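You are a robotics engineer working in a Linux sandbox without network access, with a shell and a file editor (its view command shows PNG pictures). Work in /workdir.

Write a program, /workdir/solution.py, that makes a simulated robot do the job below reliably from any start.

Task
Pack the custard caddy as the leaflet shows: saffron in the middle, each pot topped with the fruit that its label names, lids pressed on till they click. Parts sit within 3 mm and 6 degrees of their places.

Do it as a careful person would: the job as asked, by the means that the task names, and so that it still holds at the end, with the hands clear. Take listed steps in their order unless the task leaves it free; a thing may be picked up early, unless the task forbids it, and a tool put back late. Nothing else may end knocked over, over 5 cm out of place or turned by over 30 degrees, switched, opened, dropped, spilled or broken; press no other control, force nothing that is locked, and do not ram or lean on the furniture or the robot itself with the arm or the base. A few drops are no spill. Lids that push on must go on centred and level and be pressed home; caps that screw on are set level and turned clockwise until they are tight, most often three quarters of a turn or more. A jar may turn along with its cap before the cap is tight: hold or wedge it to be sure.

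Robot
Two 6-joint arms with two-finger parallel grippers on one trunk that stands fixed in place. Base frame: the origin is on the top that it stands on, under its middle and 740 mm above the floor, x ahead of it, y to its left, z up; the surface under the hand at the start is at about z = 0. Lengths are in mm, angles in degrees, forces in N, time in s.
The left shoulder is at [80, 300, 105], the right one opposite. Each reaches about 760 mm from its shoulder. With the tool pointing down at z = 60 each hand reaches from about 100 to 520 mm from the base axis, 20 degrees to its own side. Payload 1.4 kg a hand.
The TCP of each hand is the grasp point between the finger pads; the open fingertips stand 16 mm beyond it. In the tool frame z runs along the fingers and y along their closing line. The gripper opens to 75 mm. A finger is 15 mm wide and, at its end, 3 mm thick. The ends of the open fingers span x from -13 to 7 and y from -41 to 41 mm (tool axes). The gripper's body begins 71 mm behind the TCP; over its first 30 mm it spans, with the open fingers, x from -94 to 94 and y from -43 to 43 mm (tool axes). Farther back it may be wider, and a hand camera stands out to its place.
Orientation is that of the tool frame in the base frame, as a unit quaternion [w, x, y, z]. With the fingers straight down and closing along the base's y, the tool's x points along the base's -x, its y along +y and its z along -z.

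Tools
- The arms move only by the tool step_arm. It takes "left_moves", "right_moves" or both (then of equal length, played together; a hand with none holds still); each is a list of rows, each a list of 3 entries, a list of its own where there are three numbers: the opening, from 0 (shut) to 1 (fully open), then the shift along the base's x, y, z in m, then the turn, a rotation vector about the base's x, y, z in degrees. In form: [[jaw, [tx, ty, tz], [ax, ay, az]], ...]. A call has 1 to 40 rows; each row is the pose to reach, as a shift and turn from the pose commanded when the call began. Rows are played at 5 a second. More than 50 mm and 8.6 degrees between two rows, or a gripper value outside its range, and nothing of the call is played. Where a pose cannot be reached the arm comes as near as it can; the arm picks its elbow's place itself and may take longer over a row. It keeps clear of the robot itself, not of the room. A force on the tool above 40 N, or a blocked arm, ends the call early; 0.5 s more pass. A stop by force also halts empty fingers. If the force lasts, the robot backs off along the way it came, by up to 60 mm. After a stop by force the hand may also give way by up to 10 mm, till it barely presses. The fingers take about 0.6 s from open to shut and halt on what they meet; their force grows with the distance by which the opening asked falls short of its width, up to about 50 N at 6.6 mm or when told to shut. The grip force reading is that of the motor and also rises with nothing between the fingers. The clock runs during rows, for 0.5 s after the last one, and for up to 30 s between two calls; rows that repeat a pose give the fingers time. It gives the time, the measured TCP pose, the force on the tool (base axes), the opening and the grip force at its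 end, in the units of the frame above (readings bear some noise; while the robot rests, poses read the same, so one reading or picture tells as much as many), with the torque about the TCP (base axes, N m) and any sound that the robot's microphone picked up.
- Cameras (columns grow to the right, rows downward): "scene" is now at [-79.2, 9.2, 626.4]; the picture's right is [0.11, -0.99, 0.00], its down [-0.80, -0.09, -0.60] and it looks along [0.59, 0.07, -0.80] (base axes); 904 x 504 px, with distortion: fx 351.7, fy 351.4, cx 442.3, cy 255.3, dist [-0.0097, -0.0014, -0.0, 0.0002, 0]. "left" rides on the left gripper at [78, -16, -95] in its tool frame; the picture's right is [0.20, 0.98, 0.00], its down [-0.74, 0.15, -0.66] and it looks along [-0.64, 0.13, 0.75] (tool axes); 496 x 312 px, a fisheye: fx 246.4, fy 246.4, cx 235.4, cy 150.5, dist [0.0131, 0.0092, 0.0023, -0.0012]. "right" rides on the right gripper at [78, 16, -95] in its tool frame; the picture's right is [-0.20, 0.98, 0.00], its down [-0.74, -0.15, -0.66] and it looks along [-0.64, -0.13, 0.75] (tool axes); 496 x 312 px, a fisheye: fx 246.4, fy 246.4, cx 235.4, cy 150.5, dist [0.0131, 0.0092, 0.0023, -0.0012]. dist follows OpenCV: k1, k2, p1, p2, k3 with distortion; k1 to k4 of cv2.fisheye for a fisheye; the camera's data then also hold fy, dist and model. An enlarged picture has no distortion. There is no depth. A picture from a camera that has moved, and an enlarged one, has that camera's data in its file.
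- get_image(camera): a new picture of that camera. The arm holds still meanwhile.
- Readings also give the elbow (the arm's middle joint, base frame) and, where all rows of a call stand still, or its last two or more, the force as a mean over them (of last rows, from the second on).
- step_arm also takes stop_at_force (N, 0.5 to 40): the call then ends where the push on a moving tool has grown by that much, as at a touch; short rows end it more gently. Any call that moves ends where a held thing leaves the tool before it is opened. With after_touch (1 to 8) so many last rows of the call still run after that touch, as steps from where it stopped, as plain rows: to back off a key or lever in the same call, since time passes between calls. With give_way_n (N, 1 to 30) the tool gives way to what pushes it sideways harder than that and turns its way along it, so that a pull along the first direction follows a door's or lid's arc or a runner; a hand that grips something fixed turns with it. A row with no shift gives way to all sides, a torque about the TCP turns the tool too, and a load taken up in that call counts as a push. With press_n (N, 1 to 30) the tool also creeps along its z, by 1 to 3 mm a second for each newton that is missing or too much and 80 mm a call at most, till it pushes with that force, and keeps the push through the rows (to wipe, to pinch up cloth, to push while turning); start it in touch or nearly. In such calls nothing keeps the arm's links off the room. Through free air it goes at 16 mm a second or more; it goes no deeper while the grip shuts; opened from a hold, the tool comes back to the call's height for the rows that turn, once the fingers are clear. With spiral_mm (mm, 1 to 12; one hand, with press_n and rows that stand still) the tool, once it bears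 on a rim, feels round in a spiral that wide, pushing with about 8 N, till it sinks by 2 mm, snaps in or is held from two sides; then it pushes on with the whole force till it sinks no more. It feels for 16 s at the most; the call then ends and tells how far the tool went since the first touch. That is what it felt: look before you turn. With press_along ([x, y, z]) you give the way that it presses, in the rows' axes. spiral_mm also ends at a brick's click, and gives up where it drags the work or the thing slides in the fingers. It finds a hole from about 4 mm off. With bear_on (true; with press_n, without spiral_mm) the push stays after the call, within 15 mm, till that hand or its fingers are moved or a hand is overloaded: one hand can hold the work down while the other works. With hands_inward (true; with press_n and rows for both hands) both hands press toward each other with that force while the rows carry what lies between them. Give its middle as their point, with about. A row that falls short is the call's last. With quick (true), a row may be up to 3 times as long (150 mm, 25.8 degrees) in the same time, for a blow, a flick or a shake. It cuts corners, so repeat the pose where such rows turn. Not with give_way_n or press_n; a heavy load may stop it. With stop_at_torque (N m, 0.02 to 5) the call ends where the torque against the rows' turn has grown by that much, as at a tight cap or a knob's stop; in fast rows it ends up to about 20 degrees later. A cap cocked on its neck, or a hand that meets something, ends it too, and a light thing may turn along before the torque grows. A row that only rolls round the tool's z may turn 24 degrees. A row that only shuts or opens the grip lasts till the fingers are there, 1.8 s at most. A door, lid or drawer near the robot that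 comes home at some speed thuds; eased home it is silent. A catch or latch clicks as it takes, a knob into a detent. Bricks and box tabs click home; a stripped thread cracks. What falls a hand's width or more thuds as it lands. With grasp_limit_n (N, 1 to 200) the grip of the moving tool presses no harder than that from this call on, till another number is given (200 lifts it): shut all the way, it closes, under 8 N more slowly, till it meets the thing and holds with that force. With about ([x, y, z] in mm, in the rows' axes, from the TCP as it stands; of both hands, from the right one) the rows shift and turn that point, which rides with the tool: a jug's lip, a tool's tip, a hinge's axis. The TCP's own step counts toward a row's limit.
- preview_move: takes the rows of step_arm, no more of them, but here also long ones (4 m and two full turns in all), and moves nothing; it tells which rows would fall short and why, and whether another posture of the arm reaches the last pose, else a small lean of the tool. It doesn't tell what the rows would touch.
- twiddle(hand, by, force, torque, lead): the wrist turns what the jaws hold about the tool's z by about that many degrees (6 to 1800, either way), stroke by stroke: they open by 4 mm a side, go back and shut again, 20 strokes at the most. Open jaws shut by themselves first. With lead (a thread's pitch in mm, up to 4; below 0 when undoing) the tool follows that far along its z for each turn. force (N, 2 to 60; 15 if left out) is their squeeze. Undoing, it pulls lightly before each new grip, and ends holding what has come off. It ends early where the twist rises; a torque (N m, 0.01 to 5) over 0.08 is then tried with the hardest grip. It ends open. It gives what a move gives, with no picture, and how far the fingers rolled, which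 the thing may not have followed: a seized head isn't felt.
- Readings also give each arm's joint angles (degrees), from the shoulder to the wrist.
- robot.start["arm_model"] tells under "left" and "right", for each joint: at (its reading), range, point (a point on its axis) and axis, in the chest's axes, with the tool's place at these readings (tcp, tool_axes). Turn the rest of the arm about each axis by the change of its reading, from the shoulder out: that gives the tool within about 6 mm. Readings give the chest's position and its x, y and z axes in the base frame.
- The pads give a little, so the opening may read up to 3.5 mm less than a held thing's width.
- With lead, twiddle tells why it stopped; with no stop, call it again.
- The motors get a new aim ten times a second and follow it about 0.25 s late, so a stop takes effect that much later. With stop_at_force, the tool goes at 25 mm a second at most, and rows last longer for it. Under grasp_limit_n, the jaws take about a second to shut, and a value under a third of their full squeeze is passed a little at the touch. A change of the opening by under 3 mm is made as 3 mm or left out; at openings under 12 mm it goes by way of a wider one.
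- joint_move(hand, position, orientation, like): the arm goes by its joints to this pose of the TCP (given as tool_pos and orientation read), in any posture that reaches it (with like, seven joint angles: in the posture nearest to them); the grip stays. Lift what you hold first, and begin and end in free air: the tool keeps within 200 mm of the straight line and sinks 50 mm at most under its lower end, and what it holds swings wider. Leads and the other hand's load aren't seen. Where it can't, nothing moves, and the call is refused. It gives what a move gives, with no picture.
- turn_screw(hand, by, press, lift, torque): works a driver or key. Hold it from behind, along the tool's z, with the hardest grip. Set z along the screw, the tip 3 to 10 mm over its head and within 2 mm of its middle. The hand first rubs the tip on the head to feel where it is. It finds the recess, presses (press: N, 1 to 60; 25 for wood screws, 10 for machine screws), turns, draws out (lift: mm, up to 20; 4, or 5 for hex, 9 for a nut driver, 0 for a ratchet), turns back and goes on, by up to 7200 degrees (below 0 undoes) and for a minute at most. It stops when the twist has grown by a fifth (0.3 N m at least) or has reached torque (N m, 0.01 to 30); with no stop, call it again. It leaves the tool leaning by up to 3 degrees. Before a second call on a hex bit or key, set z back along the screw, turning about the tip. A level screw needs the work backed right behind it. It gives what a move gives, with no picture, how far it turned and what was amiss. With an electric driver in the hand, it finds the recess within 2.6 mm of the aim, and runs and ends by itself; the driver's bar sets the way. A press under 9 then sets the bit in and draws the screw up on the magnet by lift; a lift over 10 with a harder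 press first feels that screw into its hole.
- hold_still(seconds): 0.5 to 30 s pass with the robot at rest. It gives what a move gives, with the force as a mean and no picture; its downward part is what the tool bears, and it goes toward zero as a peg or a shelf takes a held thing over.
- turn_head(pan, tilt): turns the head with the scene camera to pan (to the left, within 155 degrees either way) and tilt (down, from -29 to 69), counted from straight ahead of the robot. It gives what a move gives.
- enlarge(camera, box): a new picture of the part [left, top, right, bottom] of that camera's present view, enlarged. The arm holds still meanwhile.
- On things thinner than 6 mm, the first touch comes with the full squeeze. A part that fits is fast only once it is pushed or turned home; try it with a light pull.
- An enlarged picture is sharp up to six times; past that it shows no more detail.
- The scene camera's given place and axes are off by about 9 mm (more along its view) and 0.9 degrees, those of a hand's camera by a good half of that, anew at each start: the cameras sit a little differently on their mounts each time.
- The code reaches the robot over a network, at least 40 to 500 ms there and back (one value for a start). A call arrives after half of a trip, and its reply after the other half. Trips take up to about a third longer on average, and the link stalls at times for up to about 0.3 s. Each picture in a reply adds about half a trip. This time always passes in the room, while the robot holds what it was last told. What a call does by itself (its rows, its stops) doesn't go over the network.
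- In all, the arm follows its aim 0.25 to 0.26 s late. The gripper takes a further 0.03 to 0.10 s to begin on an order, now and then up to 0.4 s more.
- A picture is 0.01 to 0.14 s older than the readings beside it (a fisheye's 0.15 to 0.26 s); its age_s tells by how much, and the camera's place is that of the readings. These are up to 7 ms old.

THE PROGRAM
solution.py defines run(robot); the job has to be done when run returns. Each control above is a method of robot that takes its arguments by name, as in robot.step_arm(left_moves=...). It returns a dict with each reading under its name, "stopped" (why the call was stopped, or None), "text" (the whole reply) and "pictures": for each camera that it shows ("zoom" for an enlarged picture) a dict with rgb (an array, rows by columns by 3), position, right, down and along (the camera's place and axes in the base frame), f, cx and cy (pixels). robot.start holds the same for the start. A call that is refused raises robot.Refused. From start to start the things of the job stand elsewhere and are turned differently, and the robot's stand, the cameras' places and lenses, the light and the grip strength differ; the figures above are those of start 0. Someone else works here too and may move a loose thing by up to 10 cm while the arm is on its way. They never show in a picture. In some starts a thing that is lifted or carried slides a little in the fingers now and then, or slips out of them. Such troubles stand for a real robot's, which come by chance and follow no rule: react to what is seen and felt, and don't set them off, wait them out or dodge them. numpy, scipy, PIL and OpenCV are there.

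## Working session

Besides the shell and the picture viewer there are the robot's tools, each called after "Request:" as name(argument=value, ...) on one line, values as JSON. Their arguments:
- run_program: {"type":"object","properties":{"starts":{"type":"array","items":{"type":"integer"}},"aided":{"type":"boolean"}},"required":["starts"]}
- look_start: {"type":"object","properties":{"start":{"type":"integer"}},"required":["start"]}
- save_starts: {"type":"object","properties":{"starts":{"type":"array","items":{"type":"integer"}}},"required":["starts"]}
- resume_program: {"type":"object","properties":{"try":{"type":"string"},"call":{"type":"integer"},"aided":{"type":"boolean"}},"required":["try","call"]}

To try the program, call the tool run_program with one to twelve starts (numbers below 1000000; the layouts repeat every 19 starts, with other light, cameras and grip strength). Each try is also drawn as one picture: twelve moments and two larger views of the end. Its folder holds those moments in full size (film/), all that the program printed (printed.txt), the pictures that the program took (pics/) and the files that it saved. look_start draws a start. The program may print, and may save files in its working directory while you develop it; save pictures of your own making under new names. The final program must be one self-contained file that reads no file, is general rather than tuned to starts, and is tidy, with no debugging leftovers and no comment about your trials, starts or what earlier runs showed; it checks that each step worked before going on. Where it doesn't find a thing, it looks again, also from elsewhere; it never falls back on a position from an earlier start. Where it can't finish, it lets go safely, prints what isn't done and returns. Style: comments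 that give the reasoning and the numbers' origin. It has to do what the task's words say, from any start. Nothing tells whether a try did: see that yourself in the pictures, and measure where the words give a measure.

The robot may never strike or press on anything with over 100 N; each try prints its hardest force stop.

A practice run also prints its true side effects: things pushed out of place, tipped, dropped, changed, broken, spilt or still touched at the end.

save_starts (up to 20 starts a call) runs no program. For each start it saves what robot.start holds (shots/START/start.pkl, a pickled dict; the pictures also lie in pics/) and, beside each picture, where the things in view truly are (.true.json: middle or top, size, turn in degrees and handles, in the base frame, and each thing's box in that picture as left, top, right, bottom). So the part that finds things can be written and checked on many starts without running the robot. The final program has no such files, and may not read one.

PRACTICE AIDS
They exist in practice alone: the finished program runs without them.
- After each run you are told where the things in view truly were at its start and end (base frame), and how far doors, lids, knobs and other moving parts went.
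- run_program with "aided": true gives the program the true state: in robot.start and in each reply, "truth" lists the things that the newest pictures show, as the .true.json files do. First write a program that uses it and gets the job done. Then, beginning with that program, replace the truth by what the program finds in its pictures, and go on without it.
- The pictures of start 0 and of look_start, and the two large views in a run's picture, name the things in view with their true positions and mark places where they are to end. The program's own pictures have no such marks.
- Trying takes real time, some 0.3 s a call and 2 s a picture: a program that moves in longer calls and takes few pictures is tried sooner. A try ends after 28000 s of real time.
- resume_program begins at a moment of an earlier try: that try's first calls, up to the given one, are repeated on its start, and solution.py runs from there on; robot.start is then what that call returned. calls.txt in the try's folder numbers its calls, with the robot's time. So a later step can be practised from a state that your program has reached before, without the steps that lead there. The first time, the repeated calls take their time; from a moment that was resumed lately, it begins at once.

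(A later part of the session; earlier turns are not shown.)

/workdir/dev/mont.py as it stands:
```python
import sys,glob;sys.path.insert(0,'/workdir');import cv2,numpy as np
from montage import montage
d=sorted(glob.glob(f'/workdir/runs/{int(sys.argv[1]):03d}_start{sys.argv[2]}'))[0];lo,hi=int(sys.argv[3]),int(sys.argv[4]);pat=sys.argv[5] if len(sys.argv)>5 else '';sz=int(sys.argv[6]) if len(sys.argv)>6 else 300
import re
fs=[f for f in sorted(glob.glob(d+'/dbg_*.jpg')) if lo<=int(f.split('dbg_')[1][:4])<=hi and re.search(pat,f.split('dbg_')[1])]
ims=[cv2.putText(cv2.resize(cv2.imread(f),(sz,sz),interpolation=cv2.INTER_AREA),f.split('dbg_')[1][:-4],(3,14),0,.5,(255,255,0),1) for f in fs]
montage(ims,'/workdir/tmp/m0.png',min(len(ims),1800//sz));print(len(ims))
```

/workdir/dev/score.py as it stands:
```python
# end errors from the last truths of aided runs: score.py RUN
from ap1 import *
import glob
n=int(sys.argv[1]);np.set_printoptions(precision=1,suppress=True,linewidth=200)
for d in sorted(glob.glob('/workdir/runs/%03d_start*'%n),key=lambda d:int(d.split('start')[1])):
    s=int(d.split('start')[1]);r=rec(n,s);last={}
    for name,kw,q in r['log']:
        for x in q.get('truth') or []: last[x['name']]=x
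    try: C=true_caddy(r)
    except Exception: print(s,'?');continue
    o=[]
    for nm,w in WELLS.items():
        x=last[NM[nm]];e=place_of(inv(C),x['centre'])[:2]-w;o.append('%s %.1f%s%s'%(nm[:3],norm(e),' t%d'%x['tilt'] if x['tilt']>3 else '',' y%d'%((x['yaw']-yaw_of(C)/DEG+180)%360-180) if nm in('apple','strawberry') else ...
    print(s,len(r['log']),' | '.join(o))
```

Request:
run_program(starts=[249,250,251,252,253,254,255,256,257,258,259,260], aided=true)

```text
start 249: the program ran to its end; ended at 751 s after 459 calls; force stops 0; side effects: none; picture: runs/061_start249/film.png
truly, at the start (base frame, mm): custard caddy middle [335.0, -17.0, 15.0], turned -89.0 degrees; saffron tin middle [232.0, 136.0, 24.0], turned 38.0 degrees; custard pot middle [339.0, 425.0, 32.0], turned 64.0 degrees; custard pot middle [318.0, 271.0, 37.0], turned 90.0 degrees; custard pot middle [254.0, 436.0, 27.0], turned 91.0 degrees; custard pot middle [400.0, 321.0, 37.0], turned -125.0 degrees; ripe strawberry middle [194.0, -152.0, 14.0], turned -59.0 degrees; seedless grape middle [212.0, -403.0, 11.0], turned -156.0 degrees; apple piece middle [464.0, -339.0, 21.0], turned -144.0 degrees; banana slice middle [229.0, 224.0, 8.0], turned -175.0 degrees; dome lid middle [318.0, -271.0, 32.0], turned 90.0 degrees; dome lid middle [225.0, -254.0, 27.0], turned -10.0 degrees; dome lid middle [395.0, -299.0, 32.0], turned -176.0 degrees; dome lid middle [322.0, -445.0, 22.0], turned 74.0 degrees; pot board middle [368.0, 275.0, 5.0], turned -90.0 degrees; lid board middle [368.0, -275.0, 5.0], turned -90.0 degrees
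truly, at the end (base frame, mm): custard caddy middle [335.0, -17.0, 15.0], turned -89.0 degrees; saffron tin middle [337.0, -18.0, 31.0], turned -38.0 degrees; custard pot middle [287.0, 33.0, 38.0], turned -59.0 degrees; custard pot middle [288.0, -68.0, 38.0], turned 81.0 degrees; custard pot middle [387.0, 34.0, 38.0], turned 87.0 degrees; custard pot middle [388.0, -66.0, 38.0], turned 172.0 degrees; ripe strawberry middle [287.0, 33.0, 69.0], turned -90.0 degrees; seedless grape middle [288.0, -68.0, 66.0], turned 143.0 degrees; apple piece middle [387.0, 34.0, 66.0], turned -90.0 degrees; banana slice middle [387.0, -67.0, 63.0], turned 135.0 degrees; dome lid middle [288.0, -68.0, 79.0], turned 111.0 degrees; dome lid middle [287.0, 33.0, 79.0], turned 172.0 degrees; dome lid middle [387.0, 34.0, 79.0], turned -85.0 degrees; dome lid middle [388.0, -66.0, 79.0], turned -131.0 degrees; lid board middle [368.0, -275.0, 5.0], turned -90.0 degrees; pot board middle [368.0, 275.0, 5.0], turned -90.0 degrees
The caddy is packed.
calls 459 real 554 cpu 63

start 250: the program ran to its end; ended at 682 s after 431 calls; force stops 0; side effects: none; picture: runs/061_start250/film.png
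truly, at the start (base frame, mm): custard caddy middle [363.0, 14.0, 15.0], turned -91.0 degrees; saffron tin middle [390.0, 449.0, 20.0], turned 40.0 degrees; custard pot middle [433.0, 356.0, 37.0], turned -167.0 degrees; custard pot middle [324.0, 273.0, 37.0], turned 91.0 degrees; custard pot middle [222.0, 379.0, 31.0], turned 118.0 degrees; custard pot middle [424.0, 274.0, 37.0], turned 91.0 degrees; ripe strawberry middle [225.0, -103.0, 14.0], turned 10.0 degrees; seedless grape middle [342.0, -161.0, 21.0], turned 149.0 degrees; apple piece middle [254.0, -193.0, 21.0], turned -147.0 degrees; banana slice middle [476.0, 206.0, 18.0], turned 97.0 degrees; dome lid middle [312.0, -320.0, 32.0], turned -16.0 degrees; dome lid middle [314.0, -423.0, 29.0], turned -79.0 degrees; dome lid middle [409.0, -331.0, 32.0], turned 77.0 degrees; dome lid middle [498.0, -275.0, 27.0], turned 10.0 degrees; lid board middle [355.0, -283.0, 5.0], turned -90.0 degrees; pot board middle [374.0, 277.0, 5.0], turned -89.0 degrees
truly, at the end (base frame, mm): custard caddy middle [363.0, 14.0, 15.0], turned -91.0 degrees; saffron tin middle [366.0, 14.0, 31.0], turned -50.0 degrees; custard pot middle [315.0, -36.0, 38.0], turned 169.0 degrees; custard pot middle [414.0, -36.0, 38.0], turned 100.0 degrees; custard pot middle [316.0, 65.0, 38.0], turned 75.0 degrees; custard pot middle [416.0, 63.0, 38.0], turned 105.0 degrees; ripe strawberry middle [316.0, 65.0, 69.0], turned -91.0 degrees; seedless grape middle [314.0, -34.0, 66.0], turned 108.0 degrees; apple piece middle [417.0, 64.0, 66.0], turned -89.0 degrees; banana slice middle [415.0, -37.0, 63.0], turned 130.0 degrees; dome lid middle [414.0, -36.0, 79.0], turned -37.0 degrees; dome lid middle [316.0, 65.0, 80.0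], turned 55.0 degrees; dome lid middle [315.0, -36.0, 79.0], turned 82.0 degrees; dome lid middle [416.0, 63.0, 79.0], turned 59.0 degrees; lid board middle [355.0, -283.0, 5.0], turned -90.0 degrees; pot board middle [374.0, 277.0, 5.0], turned -89.0 degrees
The caddy is packed.
calls 431 real 523 cpu 59

start 251: the program ran to its end; ended at 1083 s after 560 calls; force stops 0; side effects: none; picture: runs/061_start251/film.png
truly, at the start (base frame, mm): custard caddy middle [362.0, -56.0, 15.0], turned -93.0 degrees; saffron tin middle [372.0, 399.0, 20.0], turned 7.0 degrees; custard pot middle [252.0, 318.0, 37.0], turned 38.0 degrees; custard pot middle [318.0, 221.0, 37.0], turned 90.0 degrees; custard pot middle [447.0, 324.0, 37.0], turned 102.0 degrees; custard pot middle [409.0, 197.0, 37.0], turned -148.0 degrees; ripe strawberry middle [188.0, -218.0, 14.0], turned 104.0 degrees; seedless grape middle [479.0, -416.0, 21.0], turned 100.0 degrees; apple piece middle [445.0, -478.0, 11.0], turned -21.0 degrees; banana slice middle [468.0, 76.0, 14.0], turned 175.0 degrees; dome lid middle [314.0, -361.0, 32.0], turned 70.0 degrees; dome lid middle [327.0, -477.0, 22.0], turned 154.0 degrees; dome lid middle [423.0, -311.0, 32.0], turned 90.0 degrees; dome lid middle [377.0, -216.0, 32.0], turned 169.0 degrees; lid board middle [373.0, -315.0, 5.0], turned -90.0 degrees; pot board middle [368.0, 225.0, 5.0], turned -90.0 degrees
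truly, at the end (base frame, mm): custard caddy middle [362.0, -56.0, 15.0], turned -93.0 degrees; saffron tin middle [364.0, -56.0, 31.0], turned -81.0 degrees; custard pot middle [318.0, -3.0, 38.0], turned -85.0 degrees; custard pot middle [311.0, -103.0, 38.0], turned 77.0 degrees; custard pot middle [416.0, -9.0, 38.0], turned 112.0 degrees; custard pot middle [411.0, -110.0, 38.0], turned -136.0 degrees; ripe strawberry middle [317.0, -3.0, 69.0], turned -88.0 degrees; seedless grape middle [310.0, -104.0, 66.0], turned 94.0 degrees; apple piece middle [416.0, -9.0, 66.0], turned -94.0 degrees; banana slice middle [413.0, -109.0, 63.0], turned 111.0 degrees; dome lid middle [411.0, -110.0, 79.0], turned 56.0 degrees; dome lid middle [311.0, -103.0, 79.0], turned 11.0 degrees; dome lid middle [318.0, -3.0, 80.0], turned 112.0 degrees; dome lid middle [417.0, -9.0, 80.0], turned 116.0 degrees; lid board middle [373.0, -315.0, 5.0], turned -90.0 degrees; pot board middle [368.0, 225.0, 5.0], turned -90.0 degrees
Starting afresh: the banana isn't where it was.
The caddy is packed.
calls 560 real 786 cpu 124

start 252: the program ran to its end; ended at 774 s after 482 calls; force stops 0; side effects: none; picture: runs/061_start252/film.png
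truly, at the start (base frame, mm): custard caddy middle [325.0, -50.0, 15.0], turned 1.0 degrees; saffron tin middle [216.0, 181.0, 20.0], turned -86.0 degrees; custard pot middle [362.0, 351.0, 37.0], turned -8.0 degrees; custard pot middle [318.0, 221.0, 37.0], turned 90.0 degrees; custard pot middle [511.0, 275.0, 32.0], turned 11.0 degrees; custard pot middle [418.0, 221.0, 37.0], turned 90.0 degrees; ripe strawberry middle [283.0, -241.0, 24.0], turned 88.0 degrees; seedless grape middle [463.0, -196.0, 11.0], turned 17.0 degrees; apple piece middle [200.0, -253.0, 11.0], turned 83.0 degrees; banana slice middle [253.0, 296.0, 18.0], turned -17.0 degrees; dome lid middle [322.0, -338.0, 32.0], turned -166.0 degrees; dome lid middle [240.0, -471.0, 27.0], turned -130.0 degrees; dome lid middle [410.0, -331.0, 32.0], turned 88.0 degrees; dome lid middle [453.0, -436.0, 32.0], turned 27.0 degrees; lid board middle [360.0, -334.0, 5.0], turned -92.0 degrees; pot board middle [368.0, 225.0, 5.0], turned -90.0 degrees
truly, at the end (base frame, mm): custard caddy middle [325.0, -50.0, 15.0], turned 1.0 degrees; saffron tin middle [324.0, -48.0, 31.0], turned -141.0 degrees; custard pot middle [374.0, 3.0, 38.0], turned -4.0 degrees; custard pot middle [275.0, -98.0, 38.0], turned 75.0 degrees; custard pot middle [274.0, 2.0, 38.0], turned -25.0 degrees; custard pot middle [375.0, -97.0, 38.0], turned 85.0 degrees; ripe strawberry middle [275.0, -98.0, 69.0], turned -6.0 degrees; seedless grape middle [376.0, -96.0, 66.0], turned -37.0 degrees; apple piece middle [274.0, 1.0, 66.0], turned 1.0 degrees; banana slice middle [375.0, 2.0, 63.0], turned -28.0 degrees; dome lid middle [274.0, 2.0, 79.0], turned -157.0 degrees; dome lid middle [374.0, 3.0, 79.0], turned 32.0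 degrees; dome lid middle [374.0, -97.0, 80.0], turned 58.0 degrees; dome lid middle [275.0, -98.0, 79.0], turned 42.0 degrees; lid board middle [360.0, -334.0, 5.0], turned -92.0 degrees; pot board middle [368.0, 225.0, 5.0], turned -90.0 degrees
The caddy is packed.
calls 482 real 603 cpu 74

start 253: the program ran to its end; ended at 891 s after 525 calls; force stops 0; side effects: none; picture: runs/061_start253/film.png
truly, at the start (base frame, mm): custard caddy middle [364.0, 85.0, 15.0], turned -84.0 degrees; saffron tin middle [454.0, -62.0, 30.0], turned -4.0 degrees; custard pot middle [289.0, 553.0, 27.0], turned 175.0 degrees; custard pot middle [318.0, 387.0, 37.0], turned -10.0 degrees; custard pot middle [394.0, 554.0, 27.0], turned 20.0 degrees; custard pot middle [422.0, 413.0, 37.0], turned -113.0 degrees; ripe strawberry middle [199.0, -100.0, 14.0], turned -5.0 degrees; seedless grape middle [373.0, 226.0, 11.0], turned -179.0 degrees; apple piece middle [498.0, -217.0, 18.0], turned 18.0 degrees; banana slice middle [231.0, 454.0, 14.0], turned -94.0 degrees; dome lid middle [337.0, -214.0, 32.0], turned -105.0 degrees; dome lid middle [351.0, -362.0, 22.0], turned 58.0 degrees; dome lid middle [418.0, -171.0, 32.0], turned 90.0 degrees; dome lid middle [491.0, -310.0, 27.0], turned -68.0 degrees; lemon wedge middle [368.0, 283.0, 20.0], turned 175.0 degrees; pot board middle [368.0, 375.0, 5.0], turned -90.0 degrees
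truly, at the end (base frame, mm): custard caddy middle [364.0, 85.0, 15.0], turned -84.0 degrees; saffron tin middle [366.0, 86.0, 31.0], turned 1.0 degrees; custard pot middle [412.0, 141.0, 38.0], turned 164.0 degrees; custard pot middle [421.0, 41.0, 38.0], turned -62.0 degrees; custard pot middle [312.0, 131.0, 38.0], turned -6.0 degrees; custard pot middle [321.0, 31.0, 38.0], turned -149.0 degrees; ripe strawberry middle [311.0, 132.0, 69.0], turned -85.0 degrees; seedless grape middle [323.0, 31.0, 66.0], turned -150.0 degrees; apple piece middle [411.0, 141.0, 66.0], turned -85.0 degrees; banana slice middle [422.0, 40.0, 63.0], turned -100.0 degrees; dome lid middle [421.0, 41.0, 79.0], turned -122.0 degrees; dome lid middle [321.0, 31.0, 79.0], turned 61.0 degrees; dome lid middle [312.0, 131.0, 79.0], turned 105.0 degrees; dome lid middle [412.0, 141.0, 80.0], turned 27.0 degrees; pot board middle [368.0, 375.0, 5.0], turned -90.0 degrees; lemon wedge middle [368.0, 282.0, 20.0], turned 175.0 degrees
The caddy is packed.
calls 525 real 680 cpu 101

start 254: the program ran to its end; ended at 764 s after 487 calls; force stops 0; side effects: none; picture: runs/061_start254/film.png
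truly, at the start (base frame, mm): custard caddy middle [317.0, 50.0, 15.0], turned -90.0 degrees; saffron tin middle [211.0, 299.0, 30.0], turned 140.0 degrees; custard pot middle [362.0, 453.0, 37.0], turned -159.0 degrees; custard pot middle [280.0, 331.0, 37.0], turned 90.0 degrees; custard pot middle [471.0, 351.0, 32.0], turned -100.0 degrees; custard pot middle [372.0, 362.0, 37.0], turned 7.0 degrees; ripe strawberry middle [140.0, -117.0, 14.0], turned -11.0 degrees; seedless grape middle [279.0, -403.0, 11.0], turned -22.0 degrees; apple piece middle [367.0, -116.0, 21.0], turned -113.0 degrees; banana slice middle [169.0, 134.0, 8.0], turned -58.0 degrees; dome lid middle [267.0, -269.0, 32.0], turned 90.0 degrees; dome lid middle [362.0, -370.0, 27.0], turned 149.0 degrees; dome lid middle [367.0, -211.0, 32.0], turned 87.0 degrees; dome lid middle [467.0, -281.0, 22.0], turned -19.0 degrees; lemon wedge middle [329.0, 242.0, 20.0], turned 175.0 degrees; pot board middle [330.0, 335.0, 5.0], turned -90.0 degrees
truly, at the end (base frame, mm): custard caddy middle [318.0, 50.0, 15.0], turned -90.0 degrees; saffron tin middle [320.0, 51.0, 31.0], turned 45.0 degrees; custard pot middle [269.0, 0.0, 38.0], turned 171.0 degrees; custard pot middle [369.0, 0.0, 38.0], turned 95.0 degrees; custard pot middle [270.0, 100.0, 38.0], turned -116.0 degrees; custard pot middle [370.0, 101.0, 38.0], turned 17.0 degrees; ripe strawberry middle [270.0, 100.0, 69.0], turned -90.0 degrees; seedless grape middle [269.0, 0.0, 66.0], turned 59.0 degrees; apple piece middle [371.0, 102.0, 66.0], turned -91.0 degrees; banana slice middle [370.0, 1.0, 63.0], turned 16.0 degrees; dome lid middle [369.0, 0.0, 79.0], turned 75.0 degrees; dome lid middle [370.0, 101.0, 79.0], turned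 -118.0 degrees; dome lid middle [271.0, 100.0, 80.0], turned 107.0 degrees; dome lid middle [269.0, 0.0, 79.0], turned 10.0 degrees; pot board middle [330.0, 335.0, 5.0], turned -90.0 degrees; lemon wedge middle [329.0, 242.0, 20.0], turned 175.0 degrees
Starting afresh: the lid isn't where it was.
The caddy is packed.
calls 487 real 611 cpu 89

start 255: the program ran to its end; ended at 660 s after 455 calls; force stops 0; side effects: none; picture: runs/061_start255/film.png
truly, at the start (base frame, mm): custard caddy middle [363.0, -29.0, 15.0], turned 1.0 degrees; saffron tin middle [509.0, 297.0, 20.0], turned -161.0 degrees; custard pot middle [447.0, 157.0, 37.0], turned 18.0 degrees; custard pot middle [318.0, 254.0, 37.0], turned 87.0 degrees; custard pot middle [286.0, 382.0, 37.0], turned -11.0 degrees; custard pot middle [418.0, 249.0, 37.0], turned 87.0 degrees; ripe strawberry middle [288.0, -235.0, 24.0], turned 90.0 degrees; seedless grape middle [500.0, -413.0, 11.0], turned 84.0 degrees; apple piece middle [413.0, -386.0, 21.0], turned -88.0 degrees; banana slice middle [234.0, 219.0, 13.0], turned -95.0 degrees; dome lid middle [318.0, -321.0, 32.0], turned 90.0 degrees; dome lid middle [287.0, -420.0, 32.0], turned 175.0 degrees; dome lid middle [395.0, -315.0, 32.0], turned 7.0 degrees; dome lid middle [202.0, -189.0, 22.0], turned -160.0 degrees; pot board middle [368.0, 256.0, 5.0], turned -93.0 degrees; lid board middle [368.0, -325.0, 5.0], turned -90.0 degrees
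truly, at the end (base frame, mm): custard caddy middle [363.0, -29.0, 15.0], turned 1.0 degrees; saffron tin middle [363.0, -26.0, 31.0], turned 150.0 degrees; custard pot middle [412.0, 24.0, 38.0], turned 24.0 degrees; custard pot middle [313.0, -77.0, 38.0], turned 73.0 degrees; custard pot middle [312.0, 23.0, 38.0], turned -20.0 degrees; custard pot middle [414.0, -76.0, 38.0], turned 88.0 degrees; ripe strawberry middle [314.0, -79.0, 69.0], turned -2.0 degrees; seedless grape middle [414.0, -76.0, 66.0], turned 122.0 degrees; apple piece middle [313.0, 23.0, 66.0], turned 1.0 degrees; banana slice middle [413.0, 25.0, 63.0], turned 110.0 degrees; dome lid middle [312.0, 23.0, 79.0], turned 115.0 degrees; dome lid middle [412.0, 24.0, 79.0], turned -144.0 degrees; dome lid middle [414.0, -76.0, 79.0], turned -6.0 degrees; dome lid middle [314.0, -78.0, 80.0], turned 128.0 degrees; lid board middle [368.0, -325.0, 5.0], turned -90.0 degrees; pot board middle [368.0, 256.0, 5.0], turned -93.0 degrees
The caddy is packed.
calls 455 real 513 cpu 56

start 256: the program ran to its end; ended at 863 s after 495 calls; force stops 0; side effects: none; picture: runs/061_start256/film.png
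truly, at the start (base frame, mm): custard caddy middle [339.0, 13.0, 15.0], turned -90.0 degrees; saffron tin middle [512.0, 404.0, 24.0], turned 45.0 degrees; custard pot middle [299.0, 411.0, 37.0], turned -40.0 degrees; custard pot middle [316.0, 276.0, 37.0], turned 83.0 degrees; custard pot middle [220.0, 318.0, 27.0], turned -143.0 degrees; custard pot middle [415.0, 264.0, 37.0], turned 83.0 degrees; ripe strawberry middle [288.0, -185.0, 24.0], turned 90.0 degrees; seedless grape middle [520.0, -265.0, 11.0], turned -58.0 degrees; apple piece middle [238.0, -250.0, 17.0], turned 59.0 degrees; banana slice middle [288.0, -133.0, 13.0], turned 29.0 degrees; dome lid middle [318.0, -271.0, 32.0], turned 90.0 degrees; dome lid middle [369.0, -451.0, 22.0], turned -117.0 degrees; dome lid middle [424.0, -232.0, 32.0], turned -3.0 degrees; dome lid middle [468.0, -384.0, 32.0], turned -151.0 degrees; pot board middle [366.0, 274.0, 5.0], turned -97.0 degrees; lid board middle [368.0, -275.0, 5.0], turned -90.0 degrees
truly, at the end (base frame, mm): custard caddy middle [339.0, 13.0, 15.0], turned -90.0 degrees; saffron tin middle [342.0, 12.0, 31.0], turned -32.0 degrees; custard pot middle [391.0, -37.0, 38.0], turned -104.0 degrees; custard pot middle [291.0, -37.0, 38.0], turned 77.0 degrees; custard pot middle [291.0, 63.0, 38.0], turned 92.0 degrees; custard pot middle [391.0, 63.0, 38.0], turned 93.0 degrees; ripe strawberry middle [291.0, 63.0, 69.0], turned -91.0 degrees; seedless grape middle [291.0, -37.0, 66.0], turned 11.0 degrees; apple piece middle [392.0, 64.0, 66.0], turned -91.0 degrees; banana slice middle [393.0, -36.0, 63.0], turned -29.0 degrees; dome lid middle [391.0, -37.0, 79.0], turned 80.0 degrees; dome lid middle [291.0, -38.0, 80.0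], turned -127.0 degrees; dome lid middle [291.0, 63.0, 79.0], turned 23.0 degrees; dome lid middle [391.0, 63.0, 80.0], turned -61.0 degrees; lid board middle [368.0, -275.0, 5.0], turned -90.0 degrees; pot board middle [366.0, 274.0, 5.0], turned -97.0 degrees
Starting afresh: the pot isn't where it was.
The caddy is packed.
calls 495 real 674 cpu 108

start 257: the program ran to its end; ended at 770 s after 490 calls; force stops 0; side effects: none; picture: runs/061_start257/film.png
truly, at the start (base frame, mm): custard caddy middle [334.0, 102.0, 15.0], turned -89.0 degrees; saffron tin middle [271.0, 307.0, 30.0], turned -114.0 degrees; custard pot middle [220.0, 404.0, 27.0], turned -126.0 degrees; custard pot middle [319.0, 380.0, 37.0], turned 85.0 degrees; custard pot middle [415.0, 527.0, 32.0], turned -121.0 degrees; custard pot middle [426.0, 399.0, 37.0], turned 22.0 degrees; ripe strawberry middle [191.0, -17.0, 14.0], turned -44.0 degrees; seedless grape middle [387.0, -65.0, 11.0], turned -41.0 degrees; apple piece middle [247.0, -123.0, 16.0], turned 59.0 degrees; banana slice middle [243.0, 513.0, 8.0], turned -12.0 degrees; dome lid middle [329.0, -184.0, 32.0], turned 84.0 degrees; dome lid middle [287.0, -366.0, 26.0], turned 55.0 degrees; dome lid middle [422.0, -270.0, 32.0], turned -55.0 degrees; dome lid middle [434.0, -384.0, 22.0], turned -138.0 degrees; lemon wedge middle [361.0, 287.0, 20.0], turned 170.0 degrees; pot board middle [369.0, 379.0, 5.0], turned -95.0 degrees
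truly, at the end (base frame, mm): custard caddy middle [335.0, 102.0, 15.0], turned -89.0 degrees; saffron tin middle [337.0, 103.0, 31.0], turned -156.0 degrees; custard pot middle [287.0, 51.0, 38.0], turned -14.0 degrees; custard pot middle [388.0, 53.0, 38.0], turned -113.0 degrees; custard pot middle [286.0, 152.0, 38.0], turned 136.0 degrees; custard pot middle [386.0, 153.0, 38.0], turned -27.0 degrees; ripe strawberry middle [286.0, 151.0, 69.0], turned -90.0 degrees; seedless grape middle [288.0, 50.0, 66.0], turned -66.0 degrees; apple piece middle [388.0, 152.0, 66.0], turned -91.0 degrees; banana slice middle [388.0, 52.0, 63.0], turned -50.0 degrees; dome lid middle [388.0, 53.0, 79.0], turned 76.0 degrees; dome lid middle [387.0, 153.0, 80.0], turned -164.0 degrees; dome lid middle [287.0, 152.0, 80.0], turned -33.0 degrees; dome lid middle [287.0, 51.0, 80.0], turned -121.0 degrees; lemon wedge middle [361.0, 287.0, 20.0], turned 170.0 degrees; pot board middle [369.0, 379.0, 5.0], turned -95.0 degrees
Starting afresh: the tin isn't where it was.
The caddy is packed.
calls 490 real 655 cpu 104

start 258: the program ran to its end; ended at 947 s after 498 calls; force stops 0; side effects: none; picture: runs/061_start258/film.png
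truly, at the start (base frame, mm): custard caddy middle [367.0, 0.0, 15.0], turned -90.0 degrees; saffron tin middle [458.0, 384.0, 30.0], turned -99.0 degrees; custard pot middle [535.0, 261.0, 27.0], turned 66.0 degrees; custard pot middle [312.0, 290.0, 37.0], turned -174.0 degrees; custard pot middle [227.0, 160.0, 32.0], turned -63.0 degrees; custard pot middle [418.0, 271.0, 37.0], turned 90.0 degrees; ripe strawberry middle [225.0, -89.0, 14.0], turned 18.0 degrees; seedless grape middle [468.0, -125.0, 11.0], turned 169.0 degrees; apple piece middle [431.0, -427.0, 11.0], turned 94.0 degrees; banana slice middle [218.0, 271.0, 8.0], turned 165.0 degrees; dome lid middle [318.0, -271.0, 32.0], turned 90.0 degrees; dome lid middle [517.0, -346.0, 26.0], turned -54.0 degrees; dome lid middle [395.0, -314.0, 32.0], turned 81.0 degrees; dome lid middle [238.0, -424.0, 26.0], turned 61.0 degrees; pot board middle [368.0, 275.0, 5.0], turned -90.0 degrees; lid board middle [368.0, -275.0, 5.0], turned -90.0 degrees
truly, at the end (base frame, mm): custard caddy middle [368.0, 0.0, 15.0], turned -90.0 degrees; saffron tin middle [370.0, 1.0, 31.0], turned -168.0 degrees; custard pot middle [320.0, 50.0, 38.0], turned 7.0 degrees; custard pot middle [319.0, -50.0, 38.0], turned 117.0 degrees; custard pot middle [420.0, -50.0, 38.0], turned -106.0 degrees; custard pot middle [419.0, 50.0, 38.0], turned 105.0 degrees; ripe strawberry middle [320.0, 50.0, 69.0], turned -87.0 degrees; seedless grape middle [320.0, -51.0, 66.0], turned 126.0 degrees; apple piece middle [420.0, 51.0, 66.0], turned -91.0 degrees; banana slice middle [419.0, -50.0, 63.0], turned 107.0 degrees; dome lid middle [420.0, -50.0, 80.0], turned 39.0 degrees; dome lid middle [419.0, 50.0, 80.0], turned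 -13.0 degrees; dome lid middle [319.0, -50.0, 79.0], turned 97.0 degrees; dome lid middle [320.0, 50.0, 79.0], turned 167.0 degrees; pot board middle [368.0, 275.0, 5.0], turned -90.0 degrees; lid board middle [368.0, -275.0, 5.0], turned -90.0 degrees
The caddy is packed.
calls 498 real 629 cpu 71

start 259: the program ran to its end; ended at 826 s after 508 calls; force stops 0; side effects: none; picture: runs/061_start259/film.png
truly, at the start (base frame, mm): custard caddy middle [337.0, 98.0, 15.0], turned -103.0 degrees; saffron tin middle [473.0, 261.0, 30.0], turned -128.0 degrees; custard pot middle [307.0, 522.0, 33.0], turned -45.0 degrees; custard pot middle [318.0, 371.0, 37.0], turned 90.0 degrees; custard pot middle [226.0, 388.0, 32.0], turned -6.0 degrees; custard pot middle [420.0, 390.0, 37.0], turned -13.0 degrees; ripe strawberry middle [210.0, -131.0, 14.0], turned 102.0 degrees; seedless grape middle [367.0, -87.0, 21.0], turned 163.0 degrees; apple piece middle [416.0, -273.0, 21.0], turned 21.0 degrees; banana slice middle [214.0, 320.0, 8.0], turned 124.0 degrees; dome lid middle [340.0, -189.0, 32.0], turned -61.0 degrees; dome lid middle [342.0, -320.0, 29.0], turned 130.0 degrees; dome lid middle [422.0, -170.0, 32.0], turned 93.0 degrees; dome lid middle [509.0, -248.0, 29.0], turned 157.0 degrees; lemon wedge middle [368.0, 283.0, 20.0], turned 175.0 degrees; pot board middle [368.0, 375.0, 5.0], turned -90.0 degrees
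truly, at the end (base frame, mm): custard caddy middle [337.0, 98.0, 15.0], turned -103.0 degrees; saffron tin middle [339.0, 97.0, 31.0], turned -170.0 degrees; custard pot middle [302.0, 159.0, 38.0], turned -153.0 degrees; custard pot middle [376.0, 38.0, 38.0], turned 102.0 degrees; custard pot middle [400.0, 135.0, 38.0], turned 92.0 degrees; custard pot middle [279.0, 61.0, 38.0], turned -126.0 degrees; ripe strawberry middle [303.0, 159.0, 69.0], turned -103.0 degrees; seedless grape middle [280.0, 60.0, 66.0], turned -116.0 degrees; apple piece middle [400.0, 136.0, 66.0], turned -103.0 degrees; banana slice middle [377.0, 38.0, 63.0], turned 36.0 degrees; dome lid middle [376.0, 38.0, 79.0], turned -75.0 degrees; dome lid middle [302.0, 159.0, 79.0], turned -109.0 degrees; dome lid middle [279.0, 61.0, 79.0], turned 111.0 degrees; dome lid middle [400.0, 135.0, 79.0], turned -150.0 degrees; pot board middle [368.0, 375.0, 5.0], turned -90.0 degrees; lemon wedge middle [368.0, 282.0, 20.0], turned 175.0 degrees
The caddy is packed.
calls 508 real 605 cpu 68

start 260: the program ran to its end; ended at 973 s after 549 calls; force stops 0; side effects: none; picture: runs/061_start260/film.png
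truly, at the start (base frame, mm): custard caddy middle [334.0, 35.0, 15.0], turned -96.0 degrees; saffron tin middle [219.0, 225.0, 18.0], turned -82.0 degrees; custard pot middle [323.0, 462.0, 27.0], turned 44.0 degrees; custard pot middle [318.0, 298.0, 37.0], turned 95.0 degrees; custard pot middle [223.0, 332.0, 32.0], turned -24.0 degrees; custard pot middle [400.0, 302.0, 37.0], turned 118.0 degrees; ripe strawberry middle [205.0, -207.0, 14.0], turned -137.0 degrees; seedless grape middle [479.0, -129.0, 11.0], turned 33.0 degrees; apple piece middle [192.0, -135.0, 11.0], turned 126.0 degrees; banana slice middle [449.0, 371.0, 18.0], turned 93.0 degrees; dome lid middle [318.0, -271.0, 32.0], turned 90.0 degrees; dome lid middle [325.0, -437.0, 22.0], turned 93.0 degrees; dome lid middle [418.0, -271.0, 32.0], turned 90.0 degrees; dome lid middle [479.0, -420.0, 27.0], turned 173.0 degrees; pot board middle [368.0, 305.0, 5.0], turned -85.0 degrees; lid board middle [368.0, -275.0, 5.0], turned -90.0 degrees
truly, at the end (base frame, mm): custard caddy middle [334.0, 35.0, 15.0], turned -96.0 degrees; saffron tin middle [336.0, 35.0, 31.0], turned 43.0 degrees; custard pot middle [281.0, -10.0, 38.0], turned 16.0 degrees; custard pot middle [391.0, 79.0, 38.0], turned 123.0 degrees; custard pot middle [292.0, 90.0, 38.0], turned 88.0 degrees; custard pot middle [380.0, -21.0, 38.0], turned 102.0 degrees; ripe strawberry middle [293.0, 88.0, 69.0], turned -96.0 degrees; seedless grape middle [283.0, -10.0, 66.0], turned 25.0 degrees; apple piece middle [392.0, 80.0, 66.0], turned -95.0 degrees; banana slice middle [381.0, -22.0, 63.0], turned 32.0 degrees; dome lid middle [380.0, -21.0, 79.0], turned 68.0 degrees; dome lid middle [281.0, -10.0, 79.0], turned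 67.0 degrees; dome lid middle [292.0, 90.0, 80.0], turned 100.0 degrees; dome lid middle [391.0, 79.0, 80.0], turned -78.0 degrees; lid board middle [368.0, -275.0, 5.0], turned -90.0 degrees; pot board middle [372.0, 305.0, 5.0], turned -85.0 degrees
Starting afresh: the tin slipped in the fingers.
Starting afresh: the tin slipped in the fingers.
Starting afresh: the tin isn't where it was.
The caddy is packed.
calls 549 real 805 cpu 158
```

```bash
cd /workdir/dev && python3 score.py 61 && grep -h "gripped" ../runs/061_start*/trace.txt | awk '{w=$4; f=$6; if (w<33 && w>5) printf "%s/%s ", w, f}'; echo; grep -c "TROUBLE" ../runs/061_start*/trace.txt | tr '\n' ' '; cp -r ../src ../tmp/src_bak11
```

```text
249 459 app 0.3 y0 | ban 1.3 | str 0.6 y0 | gra 0.5 t138
250 431 app 1.2 y1 | ban 0.5 | str 0.4 y0 | gra 1.6
251 560 app 1.3 y0 | ban 2.2 | str 0.5 y5 | gra 1.5
252 482 app 1.0 y0 | ban 1.4 | str 0.2 y-6 | gra 1.6
253 525 app 0.8 y0 | ban 1.4 t180 | str 1.4 y0 | gra 1.6
254 487 app 2.2 y0 | ban 1.0 | str 0.5 y0 | gra 0.7
255 455 app 0.9 y0 | ban 1.2 | str 1.7 y-2 | gra 0.4
256 495 app 1.5 y-1 | ban 2.1 | str 0.3 y-1 | gra 0.3
257 490 app 1.8 y-1 | ban 1.0 | str 0.8 y0 | gra 1.7
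258 498 app 1.0 y-1 | ban 0.7 | str 0.4 y2 | gra 1.2
259 508 app 1.1 y0 | ban 0.9 | str 0.9 y0 | gra 1.6
260 549 app 1.4 y1 | ban 1.6 | str 2.1 y0 | gra 2.2
29.2/3.0 27.4/1.0 22.3/0.7 22.0/1.4 29.3/4.4 27.3/1.1 21.5/3.1 27.8/0.7 27.4/1.1 29.8/1.1 22.8/1.8 23.2/2.0 26.4/1.9 22.0/4.9 23.2/1.2 29.2/4.1 22.0/5.5 26.6/1.4 26.9/1.2 29.5/2.8 22.7/1.7 29.0/3.1 27.1/1.9 19.8/5.5 27.7/0.9 23.0/3.8 27.4/16.4 27.8/0.3 29.2/2.6 20.3/5.2 29.4/4.4 27.4/1.2 20.8/17.5 29.8/3.0 25.5/2.7 27.6/0.6 23.2/3.0 31.1/2.2 26.4/2.3 20.9/1.7 27.4/6.8 29.6/1.6 26.6/1.2 21.8/1.8 20.7/4.4 
../runs/061_start249/trace.txt:0 ../runs/061_start250/trace.txt:0 ../runs/061_start251/trace.txt:1 ../runs/061_start252/trace.txt:0 ../runs/061_start253/trace.txt:0 ../runs/061_start254/trace.txt:1 ../runs/061_start255/trace.txt:0 ../runs/061_start256/trace.txt:1 ../runs/061_start257/trace.txt:1 ../runs/061_start258/trace.txt:0 ../runs/061_start259/trace.txt:0 ../runs/061_start260/trace.txt:3 
```

```bash
cd /workdir && grep -n -i -A12 "^class Banana\|^BANANA" src/40_shapes.py | head -50; grep -n "banana" runs/061_start253/trace.txt | head -30 | cut -c1-140; cd dev; python3 mont.py 61 253 0 600 banana 200
```

```text
242:BANANA = Part("banana", Convex(turned((13.05, 0), (14.55, 1.9), (14.55, 14.4), (13.05, 16.3)), lambda c, n: np.where(
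243-    abs(n[:, 2:]) > 0.99, (0.15, 0.06, 0.32), (-0.1, 0.09, 0.42)), 70),
244-    [UPRIGHT, yaws(6, ON_SIDE, 180)], spins=True, hue_spread=0.09)
245-GRAPE = Part("grape", Convex(BALL * (12.1, 11, 11.1) + 10.9 * UP, lambda c, n: (-1.1, 0.5, -0.12), 50),
246-             [yaws(4, span=180)], rolls=True, doubt=0.012)
247-STRAWBERRY = Part("strawberry", berry(), [yaws(18)], rolls=True, detail=0.4, doubt=0.015)
248-APPLE = Part("apple", wedge(24.2, 64 * DEG, 18, 25.15, (-0.7, 0.7, 0.36), (-0.1, 0.06, 0.3)), [yaws(12)])
249-LEMON = Part("lemon", wedge(24, 58 * DEG, 25, 31, (-0.3, 0.1, 1.2), (-0.35, 0.0, 0.5)), [yaws(12)])
250-
251-
252-def seat_in_caddy(part, well):
253-    x, y = WELLS.get(well, (0, 0))
254-    z = {TIN: 0, POT: 0, LID: SHOULDER}.get(part, CUSTARD_TOP)
35:82 plan pot banana cost 3.8 left final (True, True, 0) lean 15 at [333. 372.  37.]
126:262 plan banana banana cost 37.6 left final (False, True, 0) lean 68 at [246. 441.  15.]
127:265 inspect banana sc 0.93 sh 1.00 d [-2.3  1.5  2.8] [ 0.2 -0.6 -0.3] tilt 89
128:267 inspect banana sc 0.96 sh 1.00 d [ 0.1 -0.3  0.2] [0.1 0.8 0.1] tilt 90
129:270 inspect banana sc 0.94 sh 1.00 d [-0.5 -0.   0.2] [-0.  -0.2 -0.1] tilt 90
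132:273 in hand banana sc 0.89 sh 0.67 d [-0.1 -0.  -0. ] [ 0.   0.2 -0.4] tilt 90 (0.89 0.89)
133:278 plan banana banana cost 8.8 left final (True, True, 0) lean 15 at [345. 360.  18.]
134:281 inspect banana sc 0.70 sh 1.00 d [ 0.2 -1.1  0.9] [-1. -1. -0.] tilt 1
135:283 inspect banana sc 0.63 sh 1.00 d [-0.3 -0.  -0.3] [-0.4 -0.3  0. ] tilt 2
136:287 inspect banana sc 0.65 sh 1.00 d [-0.4  0.8 -0.3] [0.4 0.3 0. ] tilt 1
139:290 in hand banana sc 0.61 sh 0.69 d [ 0.3 -0.3  0.3] [-0.4 -1.   0. ] tilt 3 (0.61 0.63)
140:293 in hand banana sc 0.59 sh 0.69 d [ 0.3 -0.4  0.4] [-0.5 -1.1 -0. ] tilt 0 (0.59 0.66)
142:296 in hand banana sc 0.66 sh 0.64 d [ 0.3 -0.3  0.4] [ 0.  -0.6 -0. ] tilt 1 (0.66 0.65)
147:303 placed banana sc 0.66 sh 0.89 d [ 0.4 -0.7  0. ] [ 0.1  0.1 -0. ] tilt 0 (0.66 0.64) TRUE tilt 180 z [55.0, 71.0] local [50.7 49.5 6
149:307 placed banana sc 0.72 sh 1.00 d [-0.2 -0.4  0. ] [-1.1 -0.9  0. ] tilt 1 (0.72 0.73) TRUE tilt 180 z [55.0, 71.0] local [50.7 49.5 6
218:443 plan lid banana cost 5.5 right final (True, True, 0) lean 22 at [ 340. -229.   31.]
12
```

View /workdir/tmp/m0.png

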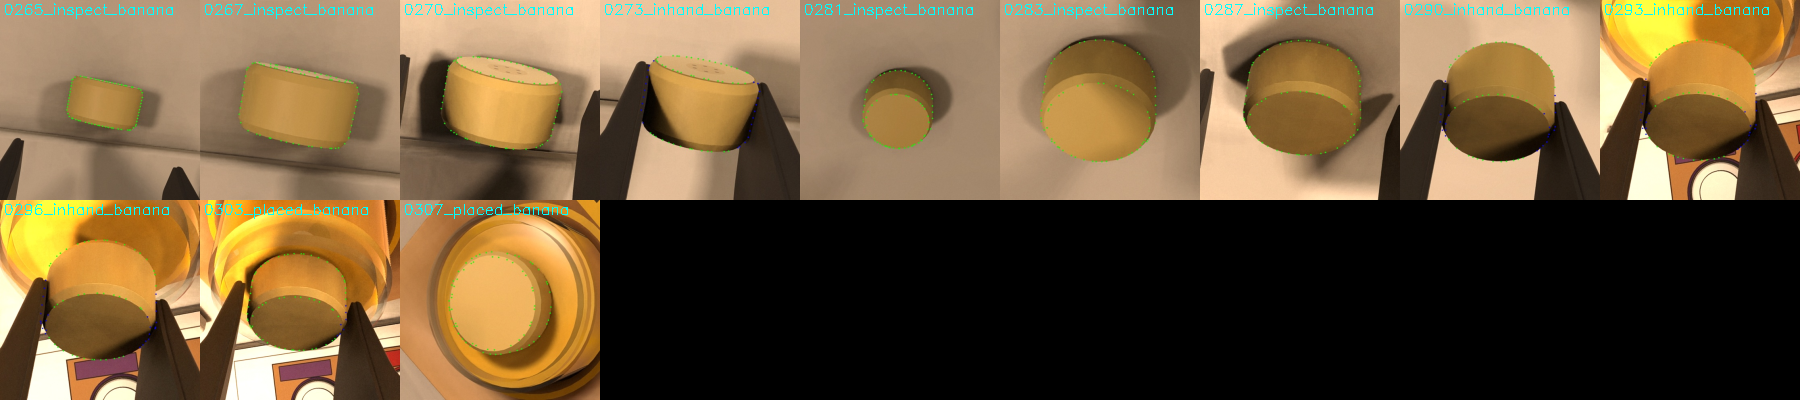

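```bash
cd /workdir/dev && cat rp.py && cat sb2.py && sed -n 1,140p ../src/30_edges.py
```

```text
from d import *
import sol
PARTS={p.name:p for p in (POT,LID,TIN,BANANA,GRAPE,STRAWBERRY,APPLE,LEMON)}
def entries(n,s,tag=None,name=None):
    d=rundir(n,s);r=pickle.load(open(d+'/rec.pkl','rb'));out=[];off=next(p['n']-i-1 for i,l in enumerate(r['log']) for p in l[2]['pictures'].values())
    for t,k,nm,e in r['L']:
        if (tag is None or t in tag) and (name is None or nm==name):
            v=mkview(d,k,e['camera'],e['f'],e['centre']);v.hidden=np.unpackbits(e['hidden'])[:v.hidden.size].reshape(v.hidden.shape).copy()
            out.append(dict(e,tag=t,n=k,name=nm,view=v,reply=r['log'][k-1-off][2]))
    return out,r
def st(A,B):
    s=step_between(A,B);return '%s %s'%(s[:3].round(1),(s[3:]/DEG).round(1))
SH={x.name:x for x in (POT,LID,TIN,BANANA,GRAPE,STRAWBERRY,APPLE,LEMON,Board,Leaflet,Post,Plate,Caddy)}
class FakeRobot:
    Refused=KeyError
    def __init__(s,start): s.start=start
def job_at(n,s,k):
    d=pickle.load(open(rundir(n,s)+'/state_%04d.pkl'%k,'rb'));j=Job(FakeRobot(d['start']));f=lambda L:[Thing(SH[n],T) for n,T in L]
    j.caddy=Thing(Caddy,d['caddy']);j.fixed=f(d['fixed']);j.loose=f(d['loose']);j.packed={(SH[p],w):Thing(SH[p],T) for p,w,T in d['packed']}
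    for a,(e,lead,jaw,c) in zip(j.arms,d['arms']): a.model=ArmModel(a.side,a.model.given_mount,e);a.lead,a.jaw,a.calibrated=lead,jaw,c
    return j
from ap1 import *
import glob
np.set_printoptions(precision=1,suppress=True,linewidth=200)
nm=sys.argv[1];rows=[]
for n in map(int,sys.argv[2:]):
  for d in sorted(glob.glob('/workdir/runs/%03d_start*'%n),key=lambda d:int(d.split('start')[1])):
    s=int(d.split('start')[1]);r=rec(n,s)
    try: C=true_caddy(r)
    except Exception: continue
    caddy=None
    for i,(t,k,name,e) in enumerate(r['L']):
        if t=='caddy': caddy=e['pose']
        if t=='placed' and name==nm:
            part=PARTS[nm];mid=place_of(e['pose'],part.solid.middle);loc=place_of(inv(caddy),mid);w=np.r_[WELLS[nm],0]
            th=[x for x in r['log'][k-1][2].get('truth',[]) if x['name']==NM[nm]]
            if not th or e['score']<0.5: continue
            tr=place_of(inv(C),th[0]['centre'])-w;ray=unit(place_of(inv(caddy),e['camera'][:3,3])-loc);dist=norm(e['camera'][:3,3]-mid)
            yw=(th[0]['yaw']-yaw_of(C)/DEG+180)%360-180;sy=yaw_of(inv(caddy)@e['pose'])/DEG
            rows.append([n,s,k,*tr[:2],*(loc-w)[:2],yw,sy,np.arcsin(ray[2])/DEG,np.arctan2(ray[1],ray[0])/DEG,dist,th[0]['tilt'],yaw_of(C)/DEG])
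R=np.array(rows);np.save('/workdir/tmp/sb_%s.npy'%nm,R)
ok=(norm(R[:,3:5])<6)&((abs(R[:,7])<20)|(nm!='strawberry'))
for lab,m in (('near',ok&(R[:,11]<165)),('far',ok&(R[:,11]>=165))):
    e=R[m,3:5]-R[m,5:7];print(lab,m.sum(),'true',R[m,3:5].mean(0),R[m,3:5].std(0),'seen',R[m,5:7].mean(0),'true-seen',e.mean(0),e.std(0))
    az=R[m,10]*DEG;al=e[:,0]*np.cos(az)+e[:,1]*np.sin(az);ac=-e[:,0]*np.sin(az)+e[:,1]*np.cos(az);print('   toward camera %.2f +-%.2f across %.2f +-%.2f'%(al.mean(),al.std(),ac.mean(),ac.std()))

# ---------------------------------------------------------------------------
# Fitting shapes to pictures. A shape lists samples of the edges that it shows
# to an eye, one a row: the point, the direction along the edge, a direction
# across it, and the change of colour expected on crossing that way. A colour
# is three logarithms: of the brightness, of red over green and of green over
# blue. Differences of these don't depend on the light or the colour cast.
# ---------------------------------------------------------------------------

POINT, ALONG, ACROSS, CHANGE = slice(0, 3), slice(3, 6), slice(6, 9), slice(9, 12)


def brighter(size):
    return [size, 0, 0]


def any_change(size):
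    """An edge of about this contrast, which may go either way."""
    return [size, np.nan, np.nan]


def edge_rows(points, along, across, change):
    return np.hstack([np.broadcast_to(np.asarray(a, float), points.shape)
                      for a in (points, along, across, change)])


def line(a, b, across, count, change):
    a, b = np.asarray(a, float), np.asarray(b, float)
    share = (np.arange(count)[:, None] + 1) / (count + 1)
    return edge_rows(a + share * (b - a), unit(b - a), across, change)


def rectangle(x0, x1, y0, y1, z, spacing, change):
    nx, ny = max(2, round((x1 - x0) / spacing)), max(2, round((y1 - y0) / spacing))
    return np.vstack([line((x0, y0, z), (x1, y0, z), -Y, nx, change),
                      line((x0, y1, z), (x1, y1, z), Y, nx, change),
                      line((x0, y0, z), (x0, y1, z), -X, ny, change),
                      line((x1, y0, z), (x1, y1, z), X, ny, change)])


def arc(radius, z, change, eye=X, span=(0, 180), count=48, centre=(0, 0)):
    """The part of a level circle that lies `span` degrees either way from the eye's side."""
    angle = (np.arange(count) + 0.5) * 360 / count - 180
    angle = angle[(abs(angle) >= span[0]) & (abs(angle) <= span[1])] * DEG
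    angle = angle + np.arctan2(eye[1], eye[0])
    out = np.stack([np.cos(angle), np.sin(angle), 0 * angle], 1)
    return edge_rows(radius * out + [centre[0], centre[1], z], np.cross(UP, out), out, change)


class Convex:
    """The hull of some points, its faces coloured by `paint(centres, normals)`.

    Colours count against the white of the table and the boards. The edges that show
    are the outline, and the creases between faces of unlike colour.
    """

    def __init__(self, cloud, paint, count):
        hull = ConvexHull(cloud)
        self.cloud, self.count, self.planes = cloud[hull.vertices], count, hull.equations
        a, b, c = cloud[hull.simplices.T]
        self.centres, areas = (a + b + c) / 3, np.cumsum(norm(np.cross(b - a, c - a)))
        self.fair_sample = np.searchsorted(areas, (np.arange(100) + 0.5) * areas[-1] / 100)
        self.colours = np.broadcast_to(paint(self.centres, self.planes[:, :3]), self.centres.shape)
        face, corner = np.nonzero(hull.neighbors > np.arange(len(self.planes))[:, None])
        self.faces = np.stack([face, hull.neighbors[face, corner]], 1)
        self.starts = cloud[hull.simplices[face, (corner + 1) % 3]]
        self.spans = cloud[hull.simplices[face, (corner + 2) % 3]] - self.starts
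        self.crease = norm(np.diff(self.colours[self.faces], axis=1)[:, 0]) > 0.15

    def edges(self, eye):
        facing = (self.planes @ np.r_[eye, 1] > 0)[self.faces]
        shown = np.flatnonzero((facing[:, 0] != facing[:, 1]) | (facing[:, 0] & self.crease))
        ends = np.cumsum(norm(np.cross(self.spans[shown], unit(self.starts[shown] - eye))))
        at = (np.arange(self.count) + 0.5) * ends[-1] / self.count
        pick = np.searchsorted(ends, at)
        k = shown[pick]
        share = (ends[pick] - at) / np.diff(ends, prepend=0)[pick]
        points = self.starts[k] + share[:, None] * self.spans[k]
        near, far = np.where(facing[k, :1], self.faces[k], self.faces[k, ::-1]).T
        across = unit(np.cross(self.spans[k], points - eye))
        across *= np.sign(np.sum(across * (points - self.centres[near]), 1))[:, None]
        change = facing[k].all(1)[:, None] * self.colours[far] - self.colours[near]
        return edge_rows(points, unit(np.cross(across, points - eye)), across, change)


class View:
    """An enlarged picture (these have no distortion) and the pose of its camera.

    It is `plain` while the things of interest are seen against the white table. Pixels marked
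    in `hidden` show nothing of interest, and the things listed in `screens` hide what is behind them.
    """

    def __init__(self, picture, camera):
        self.rgb = np.asarray(picture["rgb"])
        self.f, self.centre = picture["f"], np.array([picture["cx"], picture["cy"]])
        self.size = np.array(self.rgb.shape[1::-1])
        self.camera, self.plain, self.screens = camera, True, []
        self.hidden = np.zeros(self.rgb.shape[:2], np.uint8)
        self._colours = {}

    @property
    def eye(self):
        return self.camera[:3, 3]

    @property
    def projection(self):
        """The matrix that takes a direction from the eye to its pixel."""
        return np.array([[self.f, 0, self.centre[0]], [0, self.f, self.centre[1]], [0, 0, 1]]) @ self.camera[:3, :3].T

    def colours(self, blur):
        """The smoothed picture's colours; 8 is added to quieten the grain in the dark."""
        if blur not in self._colours:
            rgb = cv2.GaussianBlur(self.rgb.astype(np.float32), (0, 0), blur) + 8
            log = np.log(rgb)
            self._colours[blur] = np.dstack([np.log(cv2.cvtColor(rgb, cv2.COLOR_RGB2GRAY)), log[..., :2] - log[..., 1:]])
        return self._colours[blur]

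    @cached_property
    def white(self):
        """The table's colour, for the table fills most of a wide picture."""
        return np.median(self.colours(1.5)[::5, ::5][self.hidden[::5, ::5] == 0], 0)

    @cached_property
    def against_table(self):
        return self.colours(1.5) - self.white

    @cached_property
    def screened(self):
        """The silhouettes of the screens."""
        mask = 0 * self.hidden
        for thing in self.screens:
            self.paint(mask, thing.outline)
        return mask

    def sample(self, image, points):
        """The values of an image the size of this view where it shows the points."""
        x, y = np.moveaxis(np.clip(np.rint(self.project(points)), 0, self.size - 1).astype(int), -1, 0)
        return image[y, x]

    def depth(self, points):
```

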